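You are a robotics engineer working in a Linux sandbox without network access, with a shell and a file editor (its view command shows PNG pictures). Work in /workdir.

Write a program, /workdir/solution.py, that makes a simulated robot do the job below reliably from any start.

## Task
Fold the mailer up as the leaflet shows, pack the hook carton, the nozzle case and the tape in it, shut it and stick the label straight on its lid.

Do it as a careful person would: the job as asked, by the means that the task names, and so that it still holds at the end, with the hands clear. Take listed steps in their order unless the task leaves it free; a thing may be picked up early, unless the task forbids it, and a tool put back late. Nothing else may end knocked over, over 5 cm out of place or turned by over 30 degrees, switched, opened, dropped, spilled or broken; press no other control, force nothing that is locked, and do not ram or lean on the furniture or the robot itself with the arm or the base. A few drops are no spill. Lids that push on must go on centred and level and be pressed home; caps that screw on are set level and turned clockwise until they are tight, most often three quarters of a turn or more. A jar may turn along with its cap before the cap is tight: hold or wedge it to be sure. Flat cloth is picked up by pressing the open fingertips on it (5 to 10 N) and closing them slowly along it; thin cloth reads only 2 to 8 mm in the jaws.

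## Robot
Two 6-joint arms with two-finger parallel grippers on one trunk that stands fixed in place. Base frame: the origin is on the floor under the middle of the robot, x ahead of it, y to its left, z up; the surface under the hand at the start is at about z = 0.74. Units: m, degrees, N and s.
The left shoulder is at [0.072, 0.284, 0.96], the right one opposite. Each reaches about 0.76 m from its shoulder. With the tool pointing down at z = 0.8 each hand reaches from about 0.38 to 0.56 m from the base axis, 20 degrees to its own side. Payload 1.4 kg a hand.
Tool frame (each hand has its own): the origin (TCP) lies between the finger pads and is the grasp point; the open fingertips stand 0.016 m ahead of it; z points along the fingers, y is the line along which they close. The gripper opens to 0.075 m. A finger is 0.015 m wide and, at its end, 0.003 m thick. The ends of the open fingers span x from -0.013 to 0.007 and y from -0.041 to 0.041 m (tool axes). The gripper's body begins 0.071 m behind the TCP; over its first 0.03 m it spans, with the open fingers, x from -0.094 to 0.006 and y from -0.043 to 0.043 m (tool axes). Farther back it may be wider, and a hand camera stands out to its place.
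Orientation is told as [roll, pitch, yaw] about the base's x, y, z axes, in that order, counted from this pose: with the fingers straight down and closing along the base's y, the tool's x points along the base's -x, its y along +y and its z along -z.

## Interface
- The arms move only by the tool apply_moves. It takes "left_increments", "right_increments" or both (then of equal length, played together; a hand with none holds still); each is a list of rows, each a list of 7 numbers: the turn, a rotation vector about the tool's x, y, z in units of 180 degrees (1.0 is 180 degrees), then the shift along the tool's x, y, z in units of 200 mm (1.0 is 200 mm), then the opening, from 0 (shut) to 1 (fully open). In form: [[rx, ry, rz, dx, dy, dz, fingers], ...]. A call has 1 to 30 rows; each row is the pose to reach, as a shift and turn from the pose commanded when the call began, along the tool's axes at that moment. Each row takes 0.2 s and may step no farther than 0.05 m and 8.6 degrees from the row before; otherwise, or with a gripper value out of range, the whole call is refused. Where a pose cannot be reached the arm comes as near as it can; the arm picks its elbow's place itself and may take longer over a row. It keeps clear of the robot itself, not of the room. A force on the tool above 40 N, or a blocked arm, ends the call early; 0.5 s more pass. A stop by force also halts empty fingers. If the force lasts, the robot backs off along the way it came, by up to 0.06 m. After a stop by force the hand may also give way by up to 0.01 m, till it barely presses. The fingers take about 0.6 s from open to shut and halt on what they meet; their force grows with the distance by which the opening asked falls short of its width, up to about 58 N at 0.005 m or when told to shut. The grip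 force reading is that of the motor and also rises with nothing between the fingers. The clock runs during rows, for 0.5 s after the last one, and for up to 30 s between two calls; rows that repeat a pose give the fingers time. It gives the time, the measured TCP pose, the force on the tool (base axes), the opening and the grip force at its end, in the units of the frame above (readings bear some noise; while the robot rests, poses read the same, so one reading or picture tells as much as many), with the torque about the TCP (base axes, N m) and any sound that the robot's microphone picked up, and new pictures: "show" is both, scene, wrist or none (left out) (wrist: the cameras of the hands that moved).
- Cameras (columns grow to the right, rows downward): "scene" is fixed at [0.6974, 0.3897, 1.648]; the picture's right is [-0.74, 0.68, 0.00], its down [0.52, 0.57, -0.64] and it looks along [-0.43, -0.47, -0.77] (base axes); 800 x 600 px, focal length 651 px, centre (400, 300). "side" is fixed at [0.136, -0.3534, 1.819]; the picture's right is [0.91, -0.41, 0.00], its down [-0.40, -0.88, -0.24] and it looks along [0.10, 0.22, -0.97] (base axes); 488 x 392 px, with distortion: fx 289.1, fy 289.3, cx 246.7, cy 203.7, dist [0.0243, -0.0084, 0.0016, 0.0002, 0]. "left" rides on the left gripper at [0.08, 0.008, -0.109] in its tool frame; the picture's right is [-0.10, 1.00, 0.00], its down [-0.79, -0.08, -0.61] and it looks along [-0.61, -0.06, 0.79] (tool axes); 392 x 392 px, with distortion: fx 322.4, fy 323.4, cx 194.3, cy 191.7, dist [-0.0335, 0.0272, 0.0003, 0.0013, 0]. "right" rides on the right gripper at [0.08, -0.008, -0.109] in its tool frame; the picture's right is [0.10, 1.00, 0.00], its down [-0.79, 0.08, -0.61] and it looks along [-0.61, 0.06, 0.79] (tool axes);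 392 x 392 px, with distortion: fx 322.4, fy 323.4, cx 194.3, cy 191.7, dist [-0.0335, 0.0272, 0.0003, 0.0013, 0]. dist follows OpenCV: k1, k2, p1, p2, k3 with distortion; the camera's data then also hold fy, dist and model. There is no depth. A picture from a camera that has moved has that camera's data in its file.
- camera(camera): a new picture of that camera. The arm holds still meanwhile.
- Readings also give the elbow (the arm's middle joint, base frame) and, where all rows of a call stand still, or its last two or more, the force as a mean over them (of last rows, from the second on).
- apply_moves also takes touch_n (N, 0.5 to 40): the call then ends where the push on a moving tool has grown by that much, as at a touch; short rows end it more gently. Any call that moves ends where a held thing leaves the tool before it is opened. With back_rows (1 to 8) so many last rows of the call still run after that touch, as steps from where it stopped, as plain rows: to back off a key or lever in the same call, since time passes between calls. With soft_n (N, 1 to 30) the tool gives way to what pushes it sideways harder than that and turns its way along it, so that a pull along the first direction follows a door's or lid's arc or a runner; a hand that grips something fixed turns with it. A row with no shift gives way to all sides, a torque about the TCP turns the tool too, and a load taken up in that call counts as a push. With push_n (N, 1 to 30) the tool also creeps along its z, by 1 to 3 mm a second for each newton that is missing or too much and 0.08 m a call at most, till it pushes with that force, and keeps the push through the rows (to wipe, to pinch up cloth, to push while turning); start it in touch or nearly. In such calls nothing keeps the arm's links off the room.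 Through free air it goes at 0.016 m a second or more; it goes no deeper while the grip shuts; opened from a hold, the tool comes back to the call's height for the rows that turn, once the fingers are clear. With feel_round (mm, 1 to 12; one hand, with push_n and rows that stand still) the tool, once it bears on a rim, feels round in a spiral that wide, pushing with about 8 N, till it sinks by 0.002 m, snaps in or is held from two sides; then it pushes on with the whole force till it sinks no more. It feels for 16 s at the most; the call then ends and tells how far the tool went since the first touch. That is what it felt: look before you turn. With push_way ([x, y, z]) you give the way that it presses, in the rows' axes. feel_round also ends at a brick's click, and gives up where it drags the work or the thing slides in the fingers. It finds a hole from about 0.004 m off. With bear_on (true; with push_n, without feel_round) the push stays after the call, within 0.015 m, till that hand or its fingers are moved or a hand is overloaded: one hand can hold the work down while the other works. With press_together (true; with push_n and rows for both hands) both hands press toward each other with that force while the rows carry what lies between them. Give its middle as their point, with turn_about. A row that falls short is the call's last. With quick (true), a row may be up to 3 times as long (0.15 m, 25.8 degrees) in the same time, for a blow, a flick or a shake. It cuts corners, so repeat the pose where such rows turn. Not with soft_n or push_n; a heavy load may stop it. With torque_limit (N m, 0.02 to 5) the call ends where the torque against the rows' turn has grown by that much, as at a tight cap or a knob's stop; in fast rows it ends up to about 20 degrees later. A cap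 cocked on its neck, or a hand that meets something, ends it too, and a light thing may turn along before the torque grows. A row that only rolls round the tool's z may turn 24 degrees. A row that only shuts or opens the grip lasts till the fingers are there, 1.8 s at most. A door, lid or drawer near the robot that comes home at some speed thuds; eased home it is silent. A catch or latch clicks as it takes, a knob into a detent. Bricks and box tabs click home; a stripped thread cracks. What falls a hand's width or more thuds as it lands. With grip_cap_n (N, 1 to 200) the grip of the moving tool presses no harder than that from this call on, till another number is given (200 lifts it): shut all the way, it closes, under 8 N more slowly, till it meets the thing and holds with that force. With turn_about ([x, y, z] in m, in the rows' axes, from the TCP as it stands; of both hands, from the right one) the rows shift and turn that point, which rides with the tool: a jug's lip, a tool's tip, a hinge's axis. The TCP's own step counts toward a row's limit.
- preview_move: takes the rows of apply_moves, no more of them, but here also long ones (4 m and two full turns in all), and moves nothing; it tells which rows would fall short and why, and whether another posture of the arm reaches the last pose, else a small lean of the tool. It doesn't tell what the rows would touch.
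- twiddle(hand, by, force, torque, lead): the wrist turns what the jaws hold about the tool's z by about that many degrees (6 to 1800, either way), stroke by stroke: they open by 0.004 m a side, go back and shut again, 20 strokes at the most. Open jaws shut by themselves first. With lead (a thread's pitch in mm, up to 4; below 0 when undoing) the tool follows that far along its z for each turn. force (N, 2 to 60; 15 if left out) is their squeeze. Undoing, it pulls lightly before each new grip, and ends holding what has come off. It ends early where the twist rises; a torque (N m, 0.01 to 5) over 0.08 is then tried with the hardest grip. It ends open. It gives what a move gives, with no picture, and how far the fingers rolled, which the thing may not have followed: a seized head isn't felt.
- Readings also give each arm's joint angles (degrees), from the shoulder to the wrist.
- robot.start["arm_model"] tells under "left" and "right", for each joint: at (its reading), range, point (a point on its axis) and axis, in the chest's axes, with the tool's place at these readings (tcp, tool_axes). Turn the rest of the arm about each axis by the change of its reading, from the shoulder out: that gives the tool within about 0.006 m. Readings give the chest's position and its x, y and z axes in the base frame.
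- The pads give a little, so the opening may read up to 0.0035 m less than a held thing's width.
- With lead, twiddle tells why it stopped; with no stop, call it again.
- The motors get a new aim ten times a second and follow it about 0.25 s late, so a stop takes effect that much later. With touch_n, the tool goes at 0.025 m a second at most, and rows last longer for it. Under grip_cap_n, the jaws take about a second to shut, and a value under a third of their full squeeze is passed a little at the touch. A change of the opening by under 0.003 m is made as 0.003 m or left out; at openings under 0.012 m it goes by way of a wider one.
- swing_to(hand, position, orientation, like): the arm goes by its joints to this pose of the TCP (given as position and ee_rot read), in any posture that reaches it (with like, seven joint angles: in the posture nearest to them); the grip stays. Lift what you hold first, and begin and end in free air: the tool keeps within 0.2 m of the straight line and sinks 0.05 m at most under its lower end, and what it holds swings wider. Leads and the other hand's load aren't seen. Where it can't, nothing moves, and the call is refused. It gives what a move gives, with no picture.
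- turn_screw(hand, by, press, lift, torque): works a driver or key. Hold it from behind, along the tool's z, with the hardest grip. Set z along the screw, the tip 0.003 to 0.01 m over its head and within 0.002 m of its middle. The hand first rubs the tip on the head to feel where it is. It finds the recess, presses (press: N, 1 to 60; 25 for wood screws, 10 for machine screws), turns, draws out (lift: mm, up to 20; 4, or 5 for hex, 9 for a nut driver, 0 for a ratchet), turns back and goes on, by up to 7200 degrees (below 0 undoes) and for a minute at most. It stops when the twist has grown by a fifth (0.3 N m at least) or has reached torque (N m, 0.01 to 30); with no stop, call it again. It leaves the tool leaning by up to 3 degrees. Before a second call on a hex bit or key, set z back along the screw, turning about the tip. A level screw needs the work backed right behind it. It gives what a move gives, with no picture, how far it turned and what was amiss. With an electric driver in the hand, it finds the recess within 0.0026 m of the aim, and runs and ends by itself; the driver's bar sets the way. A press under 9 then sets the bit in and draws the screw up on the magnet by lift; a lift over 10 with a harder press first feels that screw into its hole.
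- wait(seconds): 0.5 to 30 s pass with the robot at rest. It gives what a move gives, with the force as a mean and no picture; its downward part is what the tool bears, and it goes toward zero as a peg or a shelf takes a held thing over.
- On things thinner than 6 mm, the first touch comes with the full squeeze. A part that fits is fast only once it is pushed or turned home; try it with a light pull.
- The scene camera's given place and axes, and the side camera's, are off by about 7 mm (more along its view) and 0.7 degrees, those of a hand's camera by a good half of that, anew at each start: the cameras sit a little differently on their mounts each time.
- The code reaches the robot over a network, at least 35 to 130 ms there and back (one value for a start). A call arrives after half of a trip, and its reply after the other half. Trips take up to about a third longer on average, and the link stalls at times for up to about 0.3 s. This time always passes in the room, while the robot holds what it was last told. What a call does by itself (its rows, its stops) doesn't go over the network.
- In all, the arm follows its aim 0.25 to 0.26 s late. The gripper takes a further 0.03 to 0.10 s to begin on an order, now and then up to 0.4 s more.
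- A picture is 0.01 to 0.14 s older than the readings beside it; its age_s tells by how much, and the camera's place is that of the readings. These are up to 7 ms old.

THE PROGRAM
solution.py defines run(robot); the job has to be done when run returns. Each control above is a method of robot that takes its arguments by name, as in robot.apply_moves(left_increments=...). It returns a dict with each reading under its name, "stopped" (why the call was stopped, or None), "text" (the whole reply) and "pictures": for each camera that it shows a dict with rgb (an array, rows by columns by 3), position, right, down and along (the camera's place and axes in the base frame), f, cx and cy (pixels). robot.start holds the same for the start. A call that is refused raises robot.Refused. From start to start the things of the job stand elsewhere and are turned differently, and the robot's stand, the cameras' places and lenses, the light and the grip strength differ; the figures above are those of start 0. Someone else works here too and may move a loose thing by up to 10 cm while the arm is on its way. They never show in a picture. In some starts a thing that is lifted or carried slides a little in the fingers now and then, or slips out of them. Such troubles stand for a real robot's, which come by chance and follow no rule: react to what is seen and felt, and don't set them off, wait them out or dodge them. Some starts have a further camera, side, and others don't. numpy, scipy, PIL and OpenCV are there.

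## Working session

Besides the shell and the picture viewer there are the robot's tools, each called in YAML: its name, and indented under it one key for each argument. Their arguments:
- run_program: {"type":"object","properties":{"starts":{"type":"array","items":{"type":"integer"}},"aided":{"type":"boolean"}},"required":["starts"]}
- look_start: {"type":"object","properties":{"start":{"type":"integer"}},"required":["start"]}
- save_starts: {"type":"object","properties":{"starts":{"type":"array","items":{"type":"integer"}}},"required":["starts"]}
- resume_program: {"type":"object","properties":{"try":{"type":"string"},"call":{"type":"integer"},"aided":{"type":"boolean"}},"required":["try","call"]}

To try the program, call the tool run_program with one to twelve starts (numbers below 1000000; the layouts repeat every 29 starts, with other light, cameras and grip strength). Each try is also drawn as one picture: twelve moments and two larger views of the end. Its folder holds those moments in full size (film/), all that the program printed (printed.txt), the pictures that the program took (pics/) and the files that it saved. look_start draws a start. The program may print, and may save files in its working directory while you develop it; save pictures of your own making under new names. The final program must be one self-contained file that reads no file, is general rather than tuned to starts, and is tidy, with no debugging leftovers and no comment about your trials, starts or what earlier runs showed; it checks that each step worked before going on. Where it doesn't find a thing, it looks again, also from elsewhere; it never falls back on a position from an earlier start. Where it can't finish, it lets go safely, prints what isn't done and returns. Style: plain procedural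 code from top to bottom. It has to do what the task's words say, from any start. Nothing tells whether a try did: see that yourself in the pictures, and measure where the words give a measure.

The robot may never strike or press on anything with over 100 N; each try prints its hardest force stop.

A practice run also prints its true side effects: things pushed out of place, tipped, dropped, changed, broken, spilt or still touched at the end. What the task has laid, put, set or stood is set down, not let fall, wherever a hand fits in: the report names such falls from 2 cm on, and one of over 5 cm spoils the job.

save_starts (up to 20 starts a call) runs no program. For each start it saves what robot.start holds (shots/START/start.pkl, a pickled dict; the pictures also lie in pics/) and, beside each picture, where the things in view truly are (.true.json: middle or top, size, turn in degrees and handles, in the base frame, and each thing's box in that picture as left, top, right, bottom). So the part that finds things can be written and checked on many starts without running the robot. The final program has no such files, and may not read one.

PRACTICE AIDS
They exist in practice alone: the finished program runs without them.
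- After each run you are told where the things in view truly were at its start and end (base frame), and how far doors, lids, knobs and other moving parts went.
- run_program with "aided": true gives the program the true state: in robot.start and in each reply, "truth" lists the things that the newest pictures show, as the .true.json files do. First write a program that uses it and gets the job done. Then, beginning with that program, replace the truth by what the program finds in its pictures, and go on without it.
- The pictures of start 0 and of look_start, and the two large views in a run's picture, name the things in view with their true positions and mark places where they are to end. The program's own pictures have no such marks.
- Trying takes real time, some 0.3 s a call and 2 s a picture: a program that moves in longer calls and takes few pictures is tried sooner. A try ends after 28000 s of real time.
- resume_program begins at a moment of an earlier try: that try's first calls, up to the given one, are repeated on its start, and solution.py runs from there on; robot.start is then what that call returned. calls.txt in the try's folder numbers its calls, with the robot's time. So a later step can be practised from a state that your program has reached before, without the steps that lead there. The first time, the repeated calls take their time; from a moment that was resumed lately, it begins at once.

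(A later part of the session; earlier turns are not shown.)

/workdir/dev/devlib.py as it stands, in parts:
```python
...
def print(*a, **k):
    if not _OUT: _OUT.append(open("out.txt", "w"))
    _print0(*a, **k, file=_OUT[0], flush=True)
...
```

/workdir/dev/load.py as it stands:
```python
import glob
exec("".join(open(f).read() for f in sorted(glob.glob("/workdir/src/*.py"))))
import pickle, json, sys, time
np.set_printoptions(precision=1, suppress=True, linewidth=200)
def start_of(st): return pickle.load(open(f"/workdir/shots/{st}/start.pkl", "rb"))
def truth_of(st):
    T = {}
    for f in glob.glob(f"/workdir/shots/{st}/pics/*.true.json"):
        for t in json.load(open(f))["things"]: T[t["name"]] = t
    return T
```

```bash
cd /workdir && cat src/h_lid.py src/d_spot.py src/z_run.py
```

```text
# ---------------------------------------------------------------- the lid

LID = 67.5  # height of the shut lid, mm
SHUT = {"back": 90.5, "lid": 90, "flap": 89, "left wing": 89, "right wing": 89}


def on_lid(lid, flap, u, v):
    """Point on the outer face of the lid or its flap, from its place on the flat blank."""
    R, p = placings({"back": 90, "lid": lid, "flap": flap})["lid" if u < 223 else "flap"]
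    return R @ [u, v, 0] + p


def lid_lean():
    """How far the lid has come from upright toward shut."""
    return S.folds["back"] + S.folds["lid"] - 90


def take_side(hand):
    """Pinch a finished side wall from above."""
    axes = leaning(0, 48)
    travel({hand: at(hand, (-32, 135, 110), leaning(15, 30), 26)})
    trace(hand, [((-26, 90, 84), leaning(0, 44), 26)])
    trace(hand, [((-14, 90, 48), axes, 26)], step=0.015)
    trace(hand, [((-14, 90, 48), axes, 0)], rest=3, grip_cap_n=200)
    if not pinches_card(hand):
        raise Failed("the %s side wall is not caught" % hand)


def leave_side(hand):
    let_go(hand, 26, 0)
    trace(hand, [((-26, 90, 82), leaning(0, 44), 26), ((-32, 135, 110), leaning(15, 30), 26)], step=0.025)


def crease_flap():
    """Pinch the flap and fold it right over, so that it springs back to about square.

    The lid is tipped back meanwhile, as the hand cannot point upward.
    """
    def stop(lid, flap, opening=0, back=0):
        point, axes, _ = grip("flap", {"back": 90, "lid": lid, "flap": flap}, (254, 50), 35)
        return point - back * axes[:, 2], axes @ turn(Z, 180), opening

    lid, flap = lid_lean(), S.folds["flap"]
    travel({"right": at("right", *stop(lid, flap, 45, 60))})
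    trace("right", [stop(lid, flap, 45)], step=0.02)
    trace("right", [stop(lid, flap)], rest=3, grip_cap_n=200)
    trace("right", [stop(-15, 30), stop(-30, 70), stop(-44, 110), stop(-53, 135), stop(-54, 140)], swing=5)
    peek("peak", "scene", *HANDS)  #dev
    pause(4)
    trace("right", [stop(-44, 115), stop(-25, 90), stop(0, 80)], swing=5)
    trace("right", [stop(0, 80, 24)], rest=2)
    trace("right", [stop(-4, 80, 24, 55)])


def crease_wing(hand):
    """Pinch a wing and fold it square; it springs half way back."""
    def stop(bend, opening, back=0):
        point, axes, _ = grip("left wing", {"back": 90, "lid": lid, "left wing": bend}, (176, 120), 22)
        return point - back * axes[:, 2], axes, opening

    lid, first = lid_lean(), max(S.folds[hand + " wing"], -8) + 2
    travel({hand: at(hand, *stop(first + 3, 56, 50))})
    trace(hand, [stop(first, 56)], step=0.02)
    trace(hand, [stop(first, 0)], rest=3, grip_cap_n=200)
    trace(hand, [stop(bend, 0) for bend in np.linspace(first, 96, 8)], rest=6)
    trace(hand, [stop(72, 0), stop(52, 0)])
    trace(hand, [stop(52, 24)], rest=2)
    trace(hand, [stop(52, 24, 45)])


def flatten_wing(hand, gap):
    """Push a creased wing in with one finger and squeeze it toward the lid, so that it springs back to square."""
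    def stop(v, opening, off=1):
        return R @ [168, v, -off] + p, axes, opening, 1

    folds = {"back": 90, "lid": lid_lean()}
    R, p = placings(folds)["lid"]
    axes = grip("left wing", folds, (176, 120), 22)[1]
    travel({hand: at(hand, *stop(158, 34, -55))})
    trace(hand, [stop(142, 34, 9)])
    trace(hand, [stop(84, 34, 9), stop(68, 32, 4), stop(59, 28)], step=0.012)
    trace(hand, [stop(58, gap)], rest=6)
    peek("squeezed", "scene", hand)  #dev
    trace(hand, [stop(60, 30), stop(74, 36, 4), stop(125, 36, 7)], step=0.015)


def fold_wing(hand):
    """Fold a wing till it stays about square; a wing that stands out would catch on the side wall."""
    wing = hand + " wing"
    locate(hand, viewpoint="front")
    for gap in (11, 11, 9.5, 8):
        if S.folds[wing] < 35:
            crease_wing(hand)
            locate(hand, worked={wing: 50}, viewpoint="front")
        if S.folds[wing] >= 35:
            flatten_wing(hand, gap)
            locate(hand, worked={wing: 83}, viewpoint="front")
        if S.folds[wing] > 79.5:
            return
    raise Failed("the %s does not stay in" % wing)


def crease_lid():
    locate("left")
    take_side("left")
    shift_mailer("left", (0.45, free_y("box", [(0.45, 0)], -0.09, 0.01), 0))
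    lean_on("left", 20)
    locate("right", viewpoint="front")
    for _ in range(2):
        crease_flap()
        locate("right", worked={"flap": 76, "lid": -5}, viewpoint="front")
        if S.folds["flap"] > 55:
            break
    else:
        raise Failed("the flap does not stay folded")
    shift_mailer("left", (0.405, free_y("box", [(0.405, 0)], 0.005, 0.05), 0))
    lean_on("left")
    fold_wing("right")
    take_side("right")
    leave_side("left")
    shift_mailer("right", (0.405, free_y("wings", [(0.405, 0)], -0.15, 0.03), 0))
    lean_on("right")
    fold_wing("left")


def astride(lid, flap, ahead, along=42, slack=0):
    """Stop with the near fingertip on the flap, so far from its crease, and the far finger on the lid."""
    axes = stance(-90, ahead, 0) @ turn(Y, -np.interp(lid + flap, [70, 150], [35, 15]))
    front, ridge = on_lid(lid, flap, 223 + along, 0), on_lid(lid, 0, 222.9, 0)
    down = on_lid(lid, 0, 221.9, 0) - ridge
    back = ridge + down * ((front - ridge) @ axes[:, 2]) / (down @ axes[:, 2]) * (ahead < lid)
    return front, axes, (back - front) @ axes[:, 1] + slack, -1


def on_ridge(lid, u, ahead, opening, down=0):
    """Stop with the far finger's tip on the lid."""
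    return on_lid(lid, 0, u, 0) - [0, 0, down], stance(-90, ahead, 0) @ turn(Y, -15), opening, 1


def shut_lid(hand):
    """Hold the flap folded under between the jaws, swing the lid down, let the flap out and press the lid home.

    Tells whether the fingers got down to the box's rim.
    """
    first = lid_lean()
    least = np.clip(first, 0, 46)
    point, *rest = astride(first, np.clip(S.folds["flap"], 70, 82), least, slack=10)
    travel({hand: at(hand, point + [0, 110, 15], stance(-90, least, 42), *rest[1:])})
    trace(hand, [(point + [0, 0, 12], *rest)], step=0.02)
    for lid, flap, ahead, *more in ((1, 90, -3, 42, 7), (5, 102, -6, 42, 4), (8, 115, -3), (14, 118, 20),
                                    (27, 118, 34), (40, 118, 44), (52, 118, 46), (63, 118, 46, 38)):
        trace(hand, [astride(max(lid, first), flap, max(ahead, least - 6), *more)], step=0.008, swing=5)
        peek("%d %d" % (lid, flap), "scene", hand)  #dev
    trace(hand, [on_ridge(68, 203, 30, 45, 2)], step=0.008, swing=5)
    trace(hand, [on_ridge(72, 203, 12, 45, 2)], step=0.008, swing=5)
    peek("72", "scene", hand)  #dev
    trace(hand, [on_ridge(90, 203, 5, 45, 4)], step=0.004)
    bear_down(13, hand)
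    pause(2)
    peek("home", "scene", hand)  #dev
    home = tip_height(hand) < LID
    trace(hand, [on_ridge(90, 203, 5, 45, -12)], step=0.004)
    trace(hand, [on_ridge(90, 203, 5, 45, -110)], step=0.015)
    return home


def close():
    """A lid whose flap missed the box springs half open again."""
    park("left")
    shift_mailer("right", (0.42, np.clip(S.pose[1], -0.08, -0.02), -17))
    leave_side("right")
    for _ in range(3):
        locate("right", worked={"flap": 76}, viewpoint="front")
        home = shut_lid("right")
        S.folds.update(SHUT)
        locate("right", worked={"lid": 90})
        if lid_lean() > 70:
            break
    if not home or lid_lean() <= 70:
        raise Failed("the lid does not go home")
    S.folds.update(SHUT)
    S.locked.update(SHUT)


# ---------------------------------------------------------------- seeing the other things

def patch(u0, u1, v0, v1):
    return np.array([(u0, v0), (u1, v0), (u1, v1), (u0, v1)], float)


def disc(radius):
    return radius * np.array([turn(Z, angle)[:2, 0] for angle in range(0, 360, 15)])


FEEDER = 75  # height of the label on it, mm
LABEL = patch(-45.5, 45.5, -50, 50)
# For each thing the height of its top (mm), the yaws to try, and for each shade the patches that it covers or shuns.
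LOOKS = {
    "label": (FEEDER, range(-60, 61, 3), {"white": [(LABEL * 1.25, -1), (LABEL, 1)],
                                          "dark": [(patch(-15, 95, -58, 58), 1), (LABEL, 0)]}),
    "hook carton": (20, range(0, 360, 5), {"green": [(patch(-44, 44, 3, 30), -0.5), (patch(-37.5, 37.5, 8, 24), 1)],
                                           "white": [(patch(-37.5, 37.5, -24, 8), 1)]}),
    "nozzle case": (20, range(0, 180, 5), {"blue": [(patch(-31, 31, -20, 20), 1), (patch(-25, 25, -14, 14), -1)],
                                           "white": [(patch(-25, 25, -14, 14), 1)]}),
    "tape": (20, [0], {"yellow": [(disc(40), -0.3), (disc(24.5), 1), (disc(15), -1)]})}
# The arm's heading inward and the hand's yaw and lean for looking round; each view has a part behind the fingers.
LOOK_ROUND = [(-15, 0, 25), (-15, 0, 0), (15, 0, 15), (45, 0, 0), (0, -90, 0), (-30, -90, 25), (-30, -60, 15),
              (-30, -90, 0), (-30, 60, 0)]


def shades(rgb, seen):
    """How far each spot of a top view has each shade, from 0 to 1."""
    (r, g, b), least = rgb.transpose(2, 0, 1), rgb.min(-1)
    ramps = {"green": 7 * (g - np.maximum(r, b)) / (g + 20) - 0.4,
             "blue": 7 * (b - r) / (b + 20) - 1.7,
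             "yellow": np.minimum(8 * (np.minimum(r, g) - b) / (g + 20) - 3, g / 60 - 1.2),
             "white": 2 * least / (np.percentile(least[seen], 99.8) + 1) - 0.8,
             "dark": 4 - 5 * rgb.mean(-1) / (np.percentile(rgb[seen], 60) + 1)}
    return {shade: np.float32(np.clip(ramp, 0, 1) * seen) for shade, ramp in ramps.items()}


def spot(view, name, centre, half, cell):
    """Slide a thing's stencils over a top view. Gives how well they fit at best (0 to 1), and its x, y and yaw there."""
    height, yaws, stencils = LOOKS[name]
    masked = np.dstack([view.rgb, np.uint8(~robot_mask(view)) * 255])
    top, _ = top_view(view._replace(rgb=masked), centre, TABLE + height / 1000, half, cell)
    seen, best = top[..., 3] > 250, (0, None)
    if seen.sum() < 100:
        return best
    shade = shades(top[..., :3], seen)
    for yaw in yaws:
        score = 1
        for colour, patches in stencils.items():
            middle = int(max(np.linalg.norm(outline, axis=1).max() for outline, _ in patches) / 1000 / cell) + 2
            stencil = np.zeros((8 * middle + 4,) * 2, np.float32)
            for outline, weight in patches:
                corners = (outline @ turn(Z, yaw)[:2, :2].T / 1000 / cell + middle) * 4 + 1.5
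                cv2.fillPoly(stencil, [np.int32(corners[:, ::-1] * 16)], weight, shift=4)
            stencil = cv2.resize(stencil, None, fx=0.25, fy=0.25, interpolation=cv2.INTER_AREA)
            cover = cv2.filter2D(shade[colour], -1, stencil / stencil[stencil > 0].sum(), borderType=cv2.BORDER_CONSTANT)
            score = score * np.maximum(cover, 0) ** (1 / len(stencils))
        if score.max() > best[0]:
            index = np.array(np.unravel_index(score.argmax(), score.shape))
            best = (score.max(), np.r_[centre[:2] + (index - len(score) // 2) * cell, yaw])
    return best


def search(name, views=None):
    """Rough x, y and yaw of a thing, from the fixed cameras or else from a hand that looks round."""
    hand, cell, enough = ("left", 0.005, 0.65) if name == "label" else ("right", 0.003, 0.5)
    s = SIGN[hand]
    for sight in [None] + LOOK_ROUND:
        if sight:
            R = turn(Z, -s * sight[0])
            travel({hand: ([0.06, 0.3 * s, 1.0] + 0.25 * R[:, 0], R @ stance(s * sight[1], sight[2]), JAW)})
            views = [look(camera) for camera in (hand, *S.fixed)]
        views = views or [look(camera) for camera in S.fixed]
        score, pose = max((spot(view, name, np.array([0.58, 0.27 * s]), 0.42, cell) for view in views),
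                          key=lambda found: found[0])
        print("search", name, "%.2f" % score)  #dev
        if score > enough:
            if sight:
                park(hand)
            return pose
    raise Failed("the %s is not found" % name)


def fit_label(view, pose, height, held=False):
    """Put the label's edges on those in the picture; of a held label, which slopes, only its far part.

    Gives its x, y and yaw, the height of its far edge (mm) and the share of the edges that was found.
    """
    marks = np.array([(u, 50 * s, 0, 0, s, 0) for u in np.arange(-9 if held else -42, 44, 3) for s in (1, -1)] +
                     [(u, v, 0, np.sign(u), 0, 0) for u in (-45.5, 45.5)[held:] for v in range(-46, 47, 3)])
    white = cv2.GaussianBlur(np.float32(view.rgb).min(-1), (0, 0), 0.7)
    white[robot_mask(view)] = np.nan
    guess, x = np.r_[pose[:2] * 1000, height + TABLE * 1000, pose[2]], np.zeros(5)

    def pixels(x, out, aside=0):
        points = marks[:, None, :3] + out[..., None] * marks[:, None, 3:] + aside * np.cross(marks[:, None, 3:], Z)
        points[..., 2] = held * (10 + x[4]) * (45.5 - points[..., 0]) / 100
        return project(view.camera, (points @ turn(Z, guess[3] + x[3]).T + guess[:3] + x[:3]) / 1000)

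    for span in (30, 16, 8, 4, 3)[not held:]:
        offsets = np.arange(-span - 1, span + 6.01, 0.5)
        line = cv2.remap(white, np.float32(pixels(x, offsets)), None, cv2.INTER_LINEAR, borderValue=np.nan)
        drop = np.nan_to_num(line[:, :-14] - np.max([line[:, 4:-10], line[:, 9:-5], line[:, 14:]], 0))
        shift, strength = peak(drop / np.nanmax(np.append(line, 1)), offsets[2:-12])
        use = strength > 0.15
        if use.sum() < 15:
            return pose, height, 0
        found = pixels(x, shift[:, None])
        along = pixels(x, shift[:, None], 1) - found
        across = along[..., ::-1] * [1, -1] / np.linalg.norm(along, axis=-1, keepdims=True)

        def misses(x):
            return ((pixels(x, np.zeros(1)) - found) * across).sum((1, 2))[use]

        firm = 0.002 * span ** 2
        x = robust_steps(misses, x, np.diag([0.002, 0.002, firm * (1 + 20 * held), 0.01, firm / 2]), span / 4)[0]
    state = guess + x[:4]
    S.slope = x[4]  #dev
    return np.r_[state[:2] / 1000, state[3]], state[2] - TABLE * 1000, (np.abs(misses(x)) < 1).sum() / len(marks)


# ---------------------------------------------------------------- the job

def withdraw():
    """Let go of whatever the hands hold and take them clear."""
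    for hand in HANDS:
        try:
            let_go(hand, min(75, S.last[hand + "_opening"] * 1000 + 20), 50)
            p, R = aim(hand)
            go(hand, np.r_[p[:2], max(p[2], TABLE + 0.16)], R)
            park(hand)
        except S.robot.Refused:
            print("The %s hand could not be taken clear." % hand)


def run(robot):
    steps = [(find_mailer, "finding the mailer"), (raise_walls, "raising the front and back wall"),
             (prepare_sides, "folding the ears in"), (lock_sides, "locking the side walls"), (pack, "packing"),
             (crease_lid, "folding the flap and the wings"), (close, "shutting the lid"), (label, "labelling")]
    begin(robot)
    for index, (step, _) in enumerate(steps):
        try:
            step()
        except (Failed, robot.Refused) as reason:
            withdraw()
            print("Stopped: %s. Not done: %s." % (reason, ", ".join(name for _, name in steps[index:])))
            return
    print("The mailer is folded, packed, shut and labelled.")
```

```bash
cd /workdir && cat src/d_z_place.py && cat dev/sec.sh dev/pr.sh && cat dev/devlib.py && cat dev/e4.py dev/e5.py dev/e6.py && ls runs 2>/dev/null | tail -3; ls
```

```text
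# ---------------------------------------------------------------- room on the table

# What the mailer and the hands take up low over the table in each part of the job (u, v in mm).
FOOTPRINTS = {
    "flat": [(-120, -140), (-55, -228), (55, -228), (120, -201), (197, -138), (283, -70), (283, 70), (197, 138),
             (55, 228), (-55, 228), (-120, 140)],
    "walls": [(-120, -207), (-55, -228), (55, -228), (55, 228), (-55, 228), (-120, 180)],
    "right side": [(-90, -130), (-15, -250), (45, -250), (55, 228), (-55, 228)],
    "left side": [(-180, 215), (-45, 330), (80, 330), (180, 270), (60, -130), (-60, -130)],
    "wings": [(-60, -110), (60, -110), (75, 300), (15, 300), (-180, 110)],
    "box": [(-60, -100), (60, -100), (60, 180), (-180, 180)]}


def gap_between(*outlines):
    """Distance between two outlines; below 0, how deep one reaches into the other."""
    return min(-cv2.pointPolygonTest(np.float32(other), point.tolist(), True) for corners, other in (outlines, outlines[::-1])
               for point in np.linspace(corners, np.roll(corners, -1, 0), 8).reshape(-1, 2))


def free_y(footprint, spots, low, high):
    """The y, near the present one, at which a footprint clears the tray and the feeder at each (x, yaw)."""
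    def merit(y):
        gap = min(gap_between(FOOTPRINTS[footprint] @ turn(Z, yaw)[:2, :2].T / 1000 + [x, y], obstacle)
                  for x, yaw in spots for obstacle in S.obstacles)
        return min(gap, 0.035) - 0.05 * abs(y - S.pose[1])

    return max(np.arange(low, high + 0.001, 0.005), key=merit)


def note_obstacles(views):
    """Outlines of the tray, in which the things lie in a row, and of the feeder with its label."""
    goods, label = np.array([search(name, views)[:2] for name in GOODS]), search("label", views)
    row = max((a - b for a in goods for b in goods), key=np.linalg.norm)
    S.obstacles = [patch(*bounds) @ turn(Z, yaw)[:2, :2].T / 1000 + centre for bounds, yaw, centre in (
        ((-130, 130, -65, 65), np.degrees(np.arctan2(row[1], row[0])), goods.mean(0)), ((-46, 96, -60, 60), label[2], label[:2]))]


def drag_blank(goal):
    """Slide the flat blank to a new pose under both hands' fingertips, sideways first, making up for what the arms give."""
    start, axes = S.pose, stance(-90, 5, 15)
    nearest = max(0.37, S.edge + 0.03 + max(0, start[0] - goal[0]))
    along = {hand: np.clip(1000 * (nearest - at(hand, (0, 115, 0), axes)[0][0]), -75, 85) for hand in HANDS}
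    travel({hand: at(hand, (along[hand], 115, 70), axes) for hand in HANDS})
    move({hand: [at(hand, (along[hand], 115, 14), axes)] for hand in HANDS}, step=0.01)
    bear_down(12, *HANDS)
    landed = {hand: where(hand)[0] - at(hand, (along[hand], 115, 0), axes)[0] for hand in HANDS}
    aside, poses = np.array([start[0], goal[1], start[2]]), []
    for a, b in ((start, aside), (aside, goal)):
        poses += [*np.linspace(a, b, int(np.abs((b - a) / [0.03, 0.03, 6]).max()) + 2)[1:], b]
    for S.pose in poses:
        ways = {}
        for hand in HANDS:
            p, R, _ = at(hand, (along[hand], 115, 0), axes)
            p = p + landed[hand] + np.clip(aim(hand)[0] - where(hand)[0], -0.02, 0.02)
            ways[hand] = [(np.r_[p[:2], aim(hand)[0][2]], R, 0)]
        move(ways, step=0.01, swing=3)
        bear_down(12, *HANDS)
    rep("dragged")  #dev
    move({hand: [(where(hand)[0], aim(hand)[1], 0), at(hand, (along[hand], 115, 90), axes)] for hand in HANDS}, step=0.015)
    park(*HANDS)


def see_blank():
    """Set the flat blank's rough pose; gives the fixed cameras' views."""
    views = [look(name) for name in S.fixed]
    score, S.pose = find_blank(views)
    if score < 0.4 * len(views):
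        score, S.pose = find_blank(views + [look(hand) for hand in HANDS])
    print("blank %.2f" % score, S.pose * [1000, 1000, 1])  #dev
    if score < 0.4 * len(views):
        raise Failed("the flat mailer is not found")
    return views


def note_edge():
    """The table is only known to reach as near to the robot as the blank lay at first: nothing is pressed nearer."""
    pictures = S.robot.start["pictures"]
    _, first = find_blank([View(name, camera, pictures[name]["rgb"], {}) for name, camera in S.fixed.items()])
    S.edge = min(first[0] - 0.12, 0.352)
    S.home = max(0.39, S.edge + 0.072)


def find_mailer():
    """Bring the blank within easy reach, and use it as the target that calibrates the arms and the cameras."""
    move({hand: [park_pose(hand)] for hand in HANDS}, step=0.045)
    note_obstacles(see_blank())
    note_edge()
    for attempt in range(6):
        x = max(np.clip(S.pose[0], 0.3, 0.35), S.edge + 0.03)
        goal = np.array([x, free_y("flat", [(x, 4)], -0.13, 0.1), 4])
        if attempt < 4 and (np.abs(S.pose - goal) > [0.021, 0.016, 4.5]).any():
            drag_blank(goal)
            see_blank()
            continue
        pose, surveys = S.pose, {hand: survey(hand, S.pose) for hand in HANDS}
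        views = see_blank()
        print("sightings", [len(sightings) for sightings, _ in surveys.values()])  #dev
        if (np.abs(S.pose - pose) < [0.008, 0.008, 3]).all() and min(len(sightings) for sightings, _ in surveys.values()) > 3:
            break
    else:
        raise Failed("the mailer is not seen well enough")
    S.pose = calibrate(pose, surveys)
    for view in views:
        camera, _, count = fit_outline(view, S.pose, reach=15)
        if count >= 80:
            S.fixed[view.name] = camera
    note_obstacles([view._replace(camera=S.fixed[view.name]) for view in views])
    note_edge()
#!/bin/bash
# section of a run's log after checkpoint $2 (up to the next one, or $3 more)
/workdir/dev/pr.sh $1 | awk -v a="CK $2 " -v b="CK $(( $2 + ${3:-1} )) " 'index($0,a)==1{p=1} p{print} index($0,b)==1{exit}' | sed 's/\[ /[/g; s/ \]/]/g; s/\. / /g; s/\.\]/]/g'
#!/bin/bash
d=$(ls -d /workdir/runs/${1} /workdir/runs/${1}_* 2>/dev/null | tail -1)
grep -v "^ *grip " $d/out.txt | sed 's/LIW=[0-9.]* //; s/RIW=[0-9.]* //; s/LWT=[0-9.]* //; s/RWT=[0-9.]* *//; s/LOW=[0-9.]* //; s/ROW=[0-9.]* *//; s/[LR][FB]E=90[.0?]* //g; s/[LR]O=90?* //g; s/[LR]T=8[01]?* //g; s/[LR]I=9[89]?* //g; s/  */ /g' | cut -c1-140
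# ---------------------------------------------------------------- dev only
import pickle, time, os
np.set_printoptions(precision=1, suppress=True, linewidth=200)
LOG = []
_print0 = print; _OUT = []
def print(*a, **k):
    if not _OUT: _OUT.append(open("out.txt", "w"))
    _print0(*a, **k, file=_OUT[0], flush=True)
_T0 = time.time()
_look0 = look
def look(name):
    r = S.robot.camera(camera=name)
    v = View(name, hand_camera(name, reading(name)) if name in HANDS else S.fixed[name], r["pictures"][name]["rgb"], {h: (*where(h), S.last[h + "_opening"]) for h in HANDS})
    S.truth = r.get("truth")
    LOG.append(dict(tag=getattr(S, "tag", ""), name=name, cam=tuple(v.camera), rgb=v.rgb, truth=S.truth, t=S.last["t"], hands={h: (*where(h), S.last[h + "_opening"]) for h in HANDS}, pose=getattr(S, "pose", None), folds=dict(getattr(S, "folds", {}))))
    return v
def dump():
    pickle.dump(LOG, open("log.pkl", "wb"))
class Counting:
    def __init__(self, robot, n=0): self.r = robot; self.n = n; self.start = robot.start
    def __getattr__(self, k):
        f = getattr(self.r, k)
        if k == "Refused": return f
        def g(**kw):
            self.n += 1
            return f(**kw)
        return g
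def checkpoint(name):
    d = {k: v for k, v in vars(S).items() if k != "robot"}
    d["last"] = {k: v for k, v in d["last"].items() if k != "pictures"}
    d["fixed"] = {k: tuple(v) for k, v in S.fixed.items()}; d["mount"] = {k: tuple(v) for k, v in S.mount.items()}
    d["calls"] = S.robot.n
    pickle.dump(d, open(f"ck_{name}.pkl", "wb"))
    print("CK", name, "call", S.robot.n, "t", S.last["t"], "wall %.0f" % (time.time() - _T0))
def restore(robot, path):
    vars(S).update(pickle.load(open(path, "rb")))
    S.fixed = {k: Camera(*v) for k, v in S.fixed.items()}; S.mount = {k: Camera(*v) for k, v in S.mount.items()}
    S.robot = Counting(robot, S.calls); S.heard = []
def local(p):
    o, A = frame_of(S.pose)
    return A.T @ (p - o) * 1000
def rep(tag, *hands):
    o, A = frame_of(S.pose)
    for h in hands or HANDS:
        p, R = where(h); pa, Ra = aim(h)
        print(tag, h[0], "tip", local(p + R @ TIP), "lag", A.T @ (p + R @ TIP - pa - Ra @ TIP) * 1000, "rot", A.T @ turn_of(R @ Ra.T), "F", A.T @ S.last[h + "_ft_force"], "op %.1f" % (S.last[h + "_opening"] * 1000), S.last["stopped"] or "", *[l for l in S.last["text"].split("\n") if "reach" in l or "sound" in l or "click" in l])
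def angles(tag, *cams):
    S.tag = tag; T = {}
    for c in cams or ("scene",):
        look(c)
        T.update({t["name"]: t for t in S.truth or []})
    m = T.get("mailer")
    short = lambda n: "".join(w[0] for w in n.split()[1:]).upper()
    print(tag, "TRUE", m and (np.round(np.array(m["centre"]) * 1000), m["yaw"] + 90, m["tilt"]), " ".join("%s=%.0f" % (short(n), t["now"]) for n, t in sorted(T.items()) if "now" in t and abs(t["now"]) > 1))
    return T
def tell(tag, *hands):
    T = {t["name"]: t for t in S.last.get("truth") or []}
    m = T.get("mailer")
    short = lambda n: "".join(w[0] for w in n.split()[1:]).upper()
    print(tag, "t%.0f" % S.last["t"], m and ((local(np.array(m["centre"]))[:2]), "%.0f" % (m["yaw"] + 90 - S.pose[2]), m["tilt"]), " ".join("%s=%.0f" % (short(n), t["now"]) for n, t in sorted(T.items()) if "now" in t and abs(t["now"]) > 1))
    for h in hands: rep("   ", h)
    return T
_move0 = move
def move(ways, **kw):
    for h, way in ways.items():
        r = [round(room(h, *read_pose(h, *w[:2]))) for w in way]
        if min(r) < 3: print("ROOM", h, r)
    ok = _move0(ways, **kw)
    if not ok:
        print("SHORT", S.stopped, [l for l in S.last["text"].split("\n") if "reach" in l])
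        S.shorts = getattr(S, "shorts", 0) + 1
        if S.shorts > 5: raise Failed("too many stops")
    return ok
_send0 = send
def send(rows, **kw):
    r = _send0(rows, **kw)
    if r: print("STOP", r[:70])
    for l in S.last["text"].split("\n"):
        if any(k in l for k in ("sound", "click", "heard", "thud")): print("SOUND", l)
    return r
FULL = {"front": "front wall", "back": "back wall", "lid": "lid", "flap": "tuck flap"}
for _h in HANDS: FULL.update({_h + " front ear": _h + " front ear", _h + " back ear": _h + " back ear", _h + " wing": _h + " lid wing", _h + " outer": _h + " outer wall", _h + " top": _h + " wall top", _h + " inner": _h + " inner wall"})
def preview(hand, stops):
    p0, R0 = S.command[hand]; rows = []
    for st in stops:
        p, R, op = at(hand, *st); p, R = read_pose(hand, p, R)
        rows.append([*(turn_of(R0.T @ R) / 180), *(R0.T @ (p - p0) / 0.2), op / JAW])
    return S.robot.preview_move(**{hand + "_increments": rows})

def peek(tag, cam, *hands):
    S.tag = tag; look(cam)
    short = lambda n: "".join(w[0] for w in n.split()[1:]).upper()
    print(tag, " ".join("%s=%.1f" % (short(t["name"]), t["now"]) for t in sorted(S.truth or [], key=lambda t: t["name"]) if "now" in t and abs(t["now"]) > 2))
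    for h in hands: rep("    ", h)
import sys
SH = {k: "".join(w[0] for w in k.split()).upper() if " " in k else k for k in FULL}
def recent(n=4): return {t["name"]: t for e in LOG[-n:] for t in e["truth"] or []}
def truth_pose(T):
    A, B, yaws = [], [], []
    for k, uv in (("front", (-54, 0)), ("back", (54, 0)), ("left outer", (0, 93.3)), ("right outer", (0, -93.3))):
        if "mailer " + FULL[k] in T: A.append(uv); B.append(np.array(T["mailer " + FULL[k]]["pivot"][:2]) * 1000)
    if "mailer" in T: A.append((0, 0)); B.append(np.array(T["mailer"]["centre"][:2]) * 1000); yaws.append((T["mailer"]["yaw"] + 180) % 180 - 90)
    for k in ("front", "back", "lid", "flap"):
        if "mailer " + FULL[k] in T: a = np.array(T["mailer " + FULL[k]]["axis"]); a = a * np.sign(a[1]); yaws.append(np.degrees(np.arctan2(-a[0], a[1])))
    if not A and "mailer lid" in T and getattr(S, "folds", {}).get("back", 0) > 87: A.append((54, 0)); B.append(np.array(T["mailer lid"]["pivot"][:2]) * 1000)
    if not A or not yaws: return None
    yaw = np.mean(yaws); return np.r_[(np.array(B) - np.array(A) @ turn(Z, yaw)[:2, :2].T).mean(0) / 1000, yaw]
def gauged(p, yaw):
    m, g = S.anchor, S.gauge
    return np.r_[m[:2] + g[:2] + turn(Z, g[2])[:2, :2] @ (np.array(p[:2]) - m[:2]), yaw + g[2]]
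_locate0 = locate
def locate(*hands, **kw):
    f = sys._getframe(1); S.tag = "%s:%d" % (f.f_code.co_name, f.f_lineno - f.f_code.co_firstlineno)
    before, old = S.pose, dict(S.folds)
    try: return _locate0(*hands, **kw)
    finally:
        n = len(S.fixed) + 2; T = recent(n); tp = truth_pose(T)
        for e in LOG[-n:]: e["worked"] = dict(kw.get("worked", ())); e["fit"] = S.state; e["locked"] = set(S.locked)
        err = "" if tp is None or not hasattr(S, "gauge") else (S.pose - gauged(tp, tp[2])) * [1000, 1000, 1]
        tr = {k: T["mailer " + n]["now"] for k, n in FULL.items() if "mailer " + n in T}
        show = [k for k in HINGES if k in kw.get("worked", ()) or abs(S.folds[k] - old[k]) > 3 or k in tr and abs(tr[k] - S.folds[k]) > 4]
        d = turn(Z, -before[2])[:2, :2] @ (S.pose - before)[:2] * 1000
        print(S.tag, "c%d t%.0f" % (S.robot.n, S.last["t"]), "(%.0f %.0f %.0f)" % (*S.pose[:2] * 1000, S.pose[2]), "moved %.0f %.0f %.0f" % (*d, S.pose[2] - before[2]), "err", err, "tilt %.1f" % np.hypot(*S.state[3:5]), "sh %.2f" % S.share,
              " ".join("%s=%.0f%s" % (SH[k], S.folds[k], "/%.0f" % tr[k] if k in tr else "") for k in show))
def judge(name, place):
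    t = recent(1).get(name)
    if t: e = place - gauged(t["centre"], t["yaw"] + (90 if name == "label" else 0)); print("  spot error", e[:2] * 1000, "%.0f" % ((e[2] + 90) % 180 - 90))
def show_items():
    T = recent(); m = truth_pose(T); line = ""
    for n in GOODS:
        if n in T and m is not None:
            t = T[n]; q = turn(Z, -m[2]) @ (np.array(t["centre"]) - [*m[:2], TABLE]) * 1000
            if abs(q[1]) < 120: line += " %s %.0f %.0f %.0f y%.0f t%.0f" % (n[:4], *q, (t["yaw"] - m[2] + 90) % 180 - 90, t["tilt"])
    print("  items", line)
def lab(tag, *cams):
    S.tag = tag
    for c in cams: look(c)
    T = recent(len(cams) or 1); t = T.get("label"); f = T.get("mailer lid")
    if t and f and np.hypot(*(np.array(t["centre"]) - f["pivot"])[:2]) < 0.12:
        a = np.array(f["axis"]) * np.sign(f["axis"][1]); yw = np.degrees(np.arctan2(-a[0], a[1]))
        d = turn(Z, -yw) @ (np.array(t["centre"]) - f["pivot"]) * 1000 + [54, 0, 0]
        print(tag, "TRUE label", d, "yaw %.0f" % (t["yaw"] + 90 - yw), "tilt", t["tilt"], "z", (np.array(t["foot_top_z"]) - TABLE) * 1000, "lid", f["now"])
    else: print(tag, t and (t["centre"], t["yaw"], t["tilt"], t["foot_top_z"]))
def first(robot):
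    begin(Counting(robot)); find_mailer(); S.tag = "start"
    tp = truth_pose(recent(len(S.fixed)))
    if tp is not None: S.anchor, S.gauge = tp, S.pose - tp; print("gauge", S.gauge * [1000, 1000, 1], "pose", S.pose * [1000, 1000, 1])
def chain(robot, begin_at=0, stop_at=99, ck=None):
    try:
        if ck: restore(robot, ck)
        else: first(robot); checkpoint("0")
        for i, stage in list(enumerate(STAGES))[begin_at:stop_at]:
            stage(); checkpoint(str(i + 1)); _print0(i + 1, S.robot.n, end="; ")
    except Failed as e: print("FAILED", e); _print0("FAILED", e)
    except Exception:
        import traceback; print(traceback.format_exc()); _print0("ERROR", traceback.format_exc()[-300:])
    finally: dump()
STAGES = [raise_walls, prepare_sides, lock_sides, pack, crease_lid, close, label]
def revive(robot, run, ck, tag, calls):
    """State of an earlier try just after the locate with this tag."""
    restore(robot, "/workdir/runs/%s/ck_%s.pkl" % (run, ck)); S.robot.n = calls
    e = [e for e in pickle.load(open("/workdir/runs/%s/log.pkl" % run, "rb")) if e["tag"] == tag][-1]
    S.last = robot.start if "left_position" in robot.start else robot.wait(seconds=0.5)
    S.pose = e["pose"]; p, R, op = at("left", *VIEWPOINTS["side"])
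    S.command = {"left": read_pose("left", p, R), "right": reading("right")}; S.opening = {"left": op, "right": 0}
    st = e["fit"]; S.pose, S.folds, S.locked = np.r_[st[:2] / 1000, st[5]], dict(zip(HINGES, st[6:])), e["locked"]
def run(robot):
    chain(robot)
_send1 = send
def send(rows, **kw):
    if not getattr(S, "single", 0): return _send1(rows, **kw)
    for k in range(len(next(iter(rows.values())))):
        r = _send1({h: w[k:k + 1] for h, w in rows.items()}, **kw)
        if S.single == 2:
            peek("row %d" % (k + 1), "scene", *HANDS); m = recent(1).get("mailer"); print("     box", m and (m["centre"], m["tilt"])); look("side")
        if r: return r
_trace0 = trace; NT = [0]
def trace(hand, way, pose=None, **options):
    NT[0] += 1; S.single = 2 if NT[0] == 2 else 0
    r = _trace0(hand, way, pose, **options); S.single = 0; peek("w %s" % np.round(way[-1][0]), "scene", hand)
    return r
def run(robot):
    try:
        revive(robot, "124_start35", 2, "lock_sides:9", 408)
        peek("begin", "scene", *HANDS)
        straddle_side("left")
    except Failed as e: print("FAILED", e)
    finally: dump()
def run(robot):
    if int(robot.start["right_position"][0] * 1e4) % 3 == 0: robot.start["pictures"].pop("side", None); print("NO SIDE")
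    chain(robot)
130_start142
130_start143
130_start67
__pycache__
dev
mk.sh
pics
rel.sh
runs
shots
solution.py
src
src_115
src_128
src_129
start0
v
```

```bash
cd /workdir && ls runs/130_start141 runs/130_start141/film | head -60; dev/pr.sh 130_start141 | head -70; cat dev/show.py
```

```text
runs/130_start141:
calls.txt
ck_0.pkl
film
film.png
log.pkl
out.txt
pics
printed.txt
solution.py

runs/130_start141/film:
00_0s.png
01_16s.png
02_33s.png
03_46s.png
04_66s.png
05_84s.png
06_100s.png
07_118s.png
08_139s.png
09_160s.png
10_173s.png
11_198s.png
blank 1.80 [300. -15. -8.]
search hook carton 0.80
search nozzle case 0.72
search tape 0.51
search label 0.87
dragged l tip [ 66.2 113.2 -3.6] lag [ 30.9 -18.7 10.4] rot [-3.5 -6.9 -1.4] F [ 3.3 -0.9 11.5] op 0.0 
dragged r tip [ 75.4 -122.2 5.8] lag [-30. -24.9 1. ] rot [-6. 5.8 -2.3] F [-6.7 -4.8 12. ] op 0.0 
blank 1.83 [300. 5. 0.]
blank 1.77 [300. 10. -2.]
sightings [5, 6]
search hook carton 0.79
search nozzle case 0.74
search tape 0.54
search label 0.89
gauge [ -3.6 -12.5 -1.9] pose [297.4 0.2 -2.9]
CK 0 call 61 t 75.5 wall 149
take_ear:5 c66 t84 (297 -1 -3) moved -0 -1 0 err [-0.4 -1. -0.2] tilt 0.6 sh 0.96 
take_ear:7 c76 t94 (297 1 -3) moved 0 1 -0 err [-0.6 0.4 -0.2] tilt 0.6 sh 0.92 
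lift: floor -0.0 held 15.5
ear r tip [ 92.1 -106.3 20.3] lag [0.1 0. 2.5] rot [0.4 0.1 0.2] F [ 3.1 -2.3 2.2] op 2.1 
raise_back_wall:7 c101 t131 (356 60 -15) moved 5 7 0 err [-0.7 -0.6 -0.1] tilt 0.5 sh 0.90 back=25/24 RBE=27/24
ear r tip [ 80.8 -104.1 34.7] lag [-1.9 3.5 4.3] rot [ 1. 0.9 -0.4] F [2.3 0.8 1.8] op 2.1 
raise_back_wall:21 c115 t160 (421 64 16) moved -6 11 -0 err [-0.4 -0.7 -0. ] tilt 0.2 sh 0.89 back=75/75 RBE=11/9 RW=-9/-12
take_ear:5 c120 t164 (421 64 16) moved 0 -0 -0 err [-0.5 -0.6 -0.4] tilt 0.5 sh 0.92 
take_ear:7 c130 t173 (421 65 16) moved 0 0 -0 err [-0.3 -0.1 -0.2] tilt 0.5 sh 0.90 
lift: floor 0.5 held 13.0
STOP stopped in row 2 (right hand): the force on the tool passed its limit 
SHORT stopped in row 2 (right hand): the force on the tool passed its limit at 40 N (the readings are from after the stop); the commanded po
STOP stopped in row 3 (right hand): the force on the tool passed its limit 
SHORT stopped in row 3 (right hand): the force on the tool passed its limit at 40 N (the readings are from after the stop); the commanded po
STOP stopped in row 2 (right hand): the force on the tool passed its limit 
SHORT stopped in row 2 (right hand): the force on the tool passed its limit at 61 N (the readings are from after the stop); the commanded po
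take_ear:20 c147 t192 (422 64 15) moved 1 -0 -0 err [ 0.1 -0.1 0.1] tilt 0.6 sh 0.86 RFE=22/17
STOP stopped in row 3 (right hand): the force on the tool passed its limit 
SHORT stopped in row 3 (right hand): the force on the tool passed its limit at 50 N (the readings are from after the stop); the commanded po
STOP stopped in row 4 (right hand): the force on the tool passed its limit 
SHORT stopped in row 4 (right hand): the force on the tool passed its limit at 40 N (the readings are from after the stop); the commanded po
STOP stopped in row 2 (right hand): the force on the tool passed its limit 
SHORT stopped in row 2 (right hand): the force on the tool passed its limit at 68 N (the readings are from after the stop); the commanded po
take_ear:20 c151 t198 (422 64 15) moved 0 0 0 err [ 0.1 -0.1 0.1] tilt 0.6 sh 0.86 RFE=22/17
FAILED too many stops
import sys, pickle, cv2, numpy as np, glob
run = (glob.glob(f"/workdir/runs/{sys.argv[1]}") + sorted(glob.glob(f"/workdir/runs/{sys.argv[1]}_*")))[0]
L = pickle.load(open(run + "/log.pkl", "rb"))
if len(sys.argv) == 2:
    print([(i, e["tag"], e["name"]) for i, e in enumerate(L)]); sys.exit()
idx = eval("list(" + sys.argv[2] + ")") if sys.argv[2] != "all" else range(len(L))
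size = int(sys.argv[3]) if len(sys.argv) > 3 else 392
cols = int(sys.argv[4]) if len(sys.argv) > 4 else 4
sys.path.insert(0, "/workdir/dev"); exec(open("/workdir/dev/load.py").read())
ims = []
for i in idx:
    e = L[i]; im = e["rgb"][..., ::-1]
    if e["name"] in ("scene", "side"):
        cam = Camera(*e["cam"]); c = np.array([e["pose"][0] + 0.02, e["pose"][1], 0.8]); q = project(cam, c)
        r = cam.focal[0] * 0.22 / np.linalg.norm(c - cam.p)
        M = np.array([[size / 2 / r, 0, size / 2 - q[0] * size / 2 / r], [0, size / 2 / r, size / 2 - q[1] * size / 2 / r]])
        im = cv2.warpAffine(im, M, (size, size), flags=cv2.INTER_CUBIC)
    else: im = cv2.resize(im[::-1, ::-1], (size, size), interpolation=cv2.INTER_CUBIC)
    im = np.ascontiguousarray(im); cv2.putText(im, f"{i % len(L)} {e['tag']} {e['name']}", (3, 14), 0, 0.5, (0, 0, 255), 1); ims.append(im)
while len(ims) % cols and len(ims) > cols: ims.append(ims[0] * 0)
cv2.imwrite("/workdir/v/a.png", np.vstack([np.hstack(ims[i:i + cols]) for i in range(0, len(ims), cols)]))
```

```bash
cd /workdir && python3 -c "
import pickle
L=pickle.load(open('runs/130_start141/log.pkl','rb'))
print([(i,e['tag'],e['name']) for i,e in enumerate(L)][-10:])
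for e in L[-4:]:
  for t in e['truth']:
    if 'mailer ' not in t['name']: print(t)
  break
"; sed -n 138,152p runs/130_start141/calls.txt | cut -c1-330
```

```text
[(36, 'take_ear:5', 'left'), (37, 'take_ear:5', 'right'), (38, 'take_ear:7', 'scene'), (39, 'take_ear:7', 'side'), (40, 'take_ear:7', 'left'), (41, 'take_ear:7', 'right'), (42, 'take_ear:20', 'scene'), (43, 'take_ear:20', 'side'), (44, 'take_ear:20', 'left'), (45, 'take_ear:20', 'right')]
{'name': 'mailer', 'centre': [0.423, 0.081, 0.741], 'size': [0.186, 0.108, 0.003], 'yaw': -73.0, 'tilt': 0, 'foot_top_z': [0.74, 0.743]}
{'name': 'hook carton', 'centre': [0.365, -0.471, 0.752], 'size': [0.075, 0.048, 0.016], 'yaw': -153.0, 'tilt': 0, 'foot_top_z': [0.744, 0.76]}
{'name': 'nozzle case', 'centre': [0.334, -0.398, 0.752], 'size': [0.062, 0.04, 0.016], 'yaw': -163.0, 'tilt': 0, 'foot_top_z': [0.744, 0.76]}
{'name': 'tape', 'centre': [0.302, -0.324, 0.752], 'size': [0.049, 0.049, 0.016], 'yaw': 23.0, 'tilt': 0, 'foot_top_z': [0.744, 0.76]}
{'name': 'label', 'centre': [0.37, 0.38, 0.815], 'size': [0.1, 0.091, 0.0], 'yaw': -97.0, 'tilt': 0, 'foot_top_z': [0.814, 0.816]}
138 184.9 s apply_moves
139 186.1 s apply_moves
140 188.8 s apply_moves
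141 189.8 s apply_moves
142 190.9 s apply_moves
143 191.9 s apply_moves
144 192.0 s camera
145 192.2 s camera
146 192.4 s camera
147 192.7 s camera
148 194.9 s apply_moves
149 195.9 s apply_moves
150 197.3 s apply_moves
151 198.4 s apply_moves
```

View /workdir/runs/130_start141/film/11_198s.png

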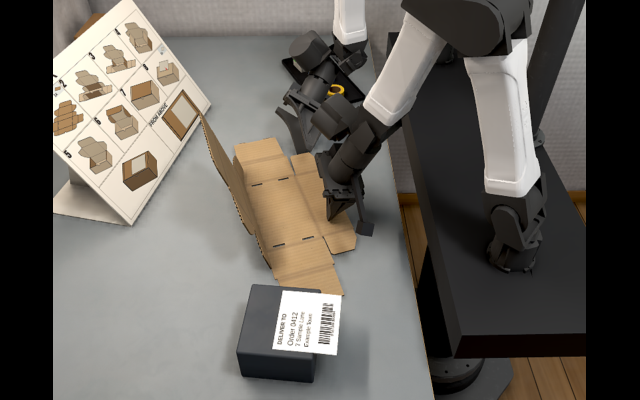

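```bash
cd /workdir && python3 - <<'E'
import pickle, cv2, numpy as np
L=pickle.load(open('runs/130_start141/log.pkl','rb'))
a=L[42]['rgb'][...,::-1]; b=L[43]['rgb'][...,::-1]
print(L[42]['hands'])
E
cat src/d_model.py; cat dev/t44.py | head -60; grep -n "def locate" -A42 src/d_see.py
```

```text
{'left': (array([0.32638813, 0.09972136, 0.75794071]), array([[-0.1686079 ,  0.92857074,  0.33064748],
       [ 0.93014676,  0.26089793, -0.25837817],
       [-0.32618766,  0.26398608, -0.90769652]]), 0.0), 'right': (array([ 0.36191304, -0.09932563,  0.78349399]), array([[-0.8304323 , -0.24072234,  0.50242906],
       [ 0.25806272,  0.63304221,  0.72983641],
       [-0.49374673,  0.73573794, -0.46357724]]), 0.0566)}


# ---------------------------------------------------------------- the mailer as hinged panels

def both_sides(half):
    return half + [(u, -v) for u, v in half[::-1]]


# Each panel: the one it hangs on, the way from its crease to its end, how far out that crease lies, and its
# outline in the flat blank (mm). Side panels are given for the left and mirrored.
MIDDLE_PANELS = {
    "front": ("base", (-1, 0), 54, both_sides([(-54, 90), (-118.5, 90), (-118.5, 10), (-113, 8.5), (-109.5, 4)])),
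    "back": ("base", (1, 0), 54, both_sides([(54, 90), (118.5, 90)])),
    "lid": ("back", (1, 0), 118.5, both_sides([(118.5, 82.5), (223, 82.5)])),
    "flap": ("lid", (1, 0), 223, both_sides([(223, 77.5), (263, 77.5), (272.6, 74.4), (279.5, 67.4), (282.8, 58)]))}
SIDE_PANELS = {
    "front ear": ("front", 90, [(-116.5, 90), (-114.8, 115.3), (-100.6, 139.5), (-60, 139.5), (-56, 90)]),
    "back ear": ("back", 90, [(56, 90), (60, 139.5), (100.6, 139.5), (114.8, 115.3), (116.5, 90)]),
    "wing": ("lid", 82.5, [(120, 82.5), (127.4, 102.8), (135.4, 113.6), (148.6, 126.4), (165.3, 138), (196.8, 138),
                           (217, 82.5)]),
    "outer": ("base", 93.3, [(-55.1, 93.3), (-55.1, 158.4), (55.1, 158.4), (55.1, 93.3)]),
    "top": ("outer", 158.4, [(-51.2, 158.4), (-51.2, 165.1), (51.2, 165.1), (51.2, 158.4)]),
    "inner": ("top", 165.1, [(-51, 165.1), (-47.8, 227.3), (47.8, 227.3), (51, 165.1)])}
PANELS = {"base": (None, None, 0, both_sides([(-54, 93.3), (54, 93.3)])), **MIDDLE_PANELS}
for _hand in HANDS:
    for _name, (_parent, _crease, _outline) in SIDE_PANELS.items():
        PANELS[_hand + " " + _name] = (_parent if _parent in PANELS else _hand + " " + _parent, (0, SIGN[_hand]),
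                                       _crease, [(u, v * SIGN[_hand]) for u, v in _outline[::SIGN[_hand]]])


def placings(folds):
    """For each panel the turn and shift (mm) that take it from the flat blank to its place in the mailer's frame."""
    placed = {"base": (np.eye(3), np.zeros(3))}
    for name, (parent, way, crease, _) in list(PANELS.items())[1:]:
        R, p = placed[parent]
        hinge = np.array([way[0] * crease, way[1] * crease, 1.5])
        fold = turn([way[1], -way[0], 0], folds.get(name, 0))
        placed[name] = R @ fold, p + R @ (hinge - fold @ hinge)
    return placed


def grip(panel, folds, uv, slant, opening=0.0):
    """Stop that pinches a left panel at a point of the flat blank.

    Seen on the flat blank, the hand comes from the left, or by the slant from the lid's side.
    """
    R, p = placings(folds)[panel]
    back = R @ [np.sin(np.radians(slant)), np.cos(np.radians(slant)), 0]
    return R @ np.r_[uv, 1.5] + p, np.column_stack([np.cross(R[:, 2], back), -R[:, 2], -back]), opening
__name__ = "x"; exec(open("/workdir/dev/t43.py").read())
class R0: pass
r = R0(); r.start = start_of(0); begin(r)
CAM = np.array([(x, y, z) for x in np.linspace(0, 70, 12) for y in (0, 12) for z in (-112, -124)] + [(x, y, z) for x in (66, 80, 95) for y in (-8, 8, 24) for z in (-100, -112, -128)], float)
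GG = np.vstack([G, CAM]); BODY = GG[GG[:, 2] < 2]
def sample(name):
    o = np.float32(PANELS[name][3]); lo, hi = o.min(0), o.max(0)
    return np.array([(u, v, 1.5) for u in np.arange(lo[0], hi[0] + 1, 2.5) for v in np.arange(lo[1], hi[1] + 1, 2.5) if cv2.pointPolygonTest(o, (float(u), float(v)), False) >= 0], float)
SM = {n: sample(n) for n in ("left wing", "lid", "back", "left back ear", "front", "left front ear")}
_tr = {}
def tree(name, **f):
    key = (name, tuple(f.items()))
    if key not in _tr:
        R, p = placings({k.replace("_", " "): v for k, v in f.items()})[name]; _tr[key] = cKDTree(SM[name] @ R.T + p)
    return _tr[key]
oa = stance(-90, 8, 26); other = ((GG - [0, 0, 16]) @ oa.T + [-60, 60, 47]) * [1, -1, 1]; OT = cKDTree(other)
def measures(st, bend, upright=73.5):
    point, axes, _ = st; g = (BODY - [0, 0, 16]) @ axes.T + point
    d = lambda t: t.query(g)[0].min()
    m = dict(w74=d(tree("left wing", back=74)), w86=d(tree("left wing", back=86)), w92=d(tree("left wing", back=92)), lid=d(tree("lid", back=86)), ear=d(tree("left back ear", back=upright, left_back_ear=round(bend))),
             front=min(d(tree("front", front=82)), d(tree("left front ear", front=82, left_front_ear=10))), table=g[:, 2].min(), other=d(OT))
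    lw = []
    for x, y in ((0.39, -0.15), (0.39, 0.04), (0.39, 0.09), (0.424, -0.15), (0.424, 0.09)):
        S.pose = np.array([x, y, 0]); lw.append(leeway("left", *at("left", *st)[:2]))
    m["lw"] = min(lw); return m
def report(P):
    for name, st in P:
        b = 0 if name == "in" else float(name.strip("o"))
        print(name, st[0], " ".join("%s %.0f" % kv for kv in measures(st, b).items()))
report(path(73.5))
211:def locate(*hands, worked=(), viewpoint="side"):
212-    """Bring these hands' cameras to the mailer and measure its pose and folds. Gives the views by name.
213-
214-    Worked holds the folds that were just made, with the angles that they should have.
215-    """
216-    S.folds.update(worked)
217-    doubt = np.r_[10, 10, 0.7, 1, 1, 4, [0.1 if hinge in S.locked else 8 if hinge in worked else
218-                                         3 if abs(S.folds[hinge]) > 4 else 1 for hinge in HINGES]]
219-    for _ in range(3):
220-        if hands:
221-            travel({hand: at(hand, *VIEWPOINTS[viewpoint]) for hand in hands})
222-        views = [look(name) for name in (*S.fixed, *HANDS)]
223-        guess = np.r_[S.pose[:2] * 1000, 0, 0, 0, S.pose[2], [S.folds[hinge] for hinge in HINGES]]
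224-        state, share = fit_mailer(views, guess, doubt)
225-        if share < 0.75:
226-            print("wide search, share %.2f" % share)  #dev
227-            wide = fit_mailer(views, search_mailer(views, guess), np.where(doubt == 3, 8, doubt))
228-            state, share = max((state, share), wide, key=lambda fit: fit[1])
229-        S.share, S.state = share, state  #dev
230-        if share > 0.55:
231-            S.pose, S.folds = np.r_[state[:2] / 1000, state[5]], dict(zip(HINGES, state[6:]))
232-            if np.linalg.norm(state[:2] - guess[:2]) < 45:
233-                return {view.name: view for view in views}
234-    raise Failed("the mailer is not seen as it should be")
```

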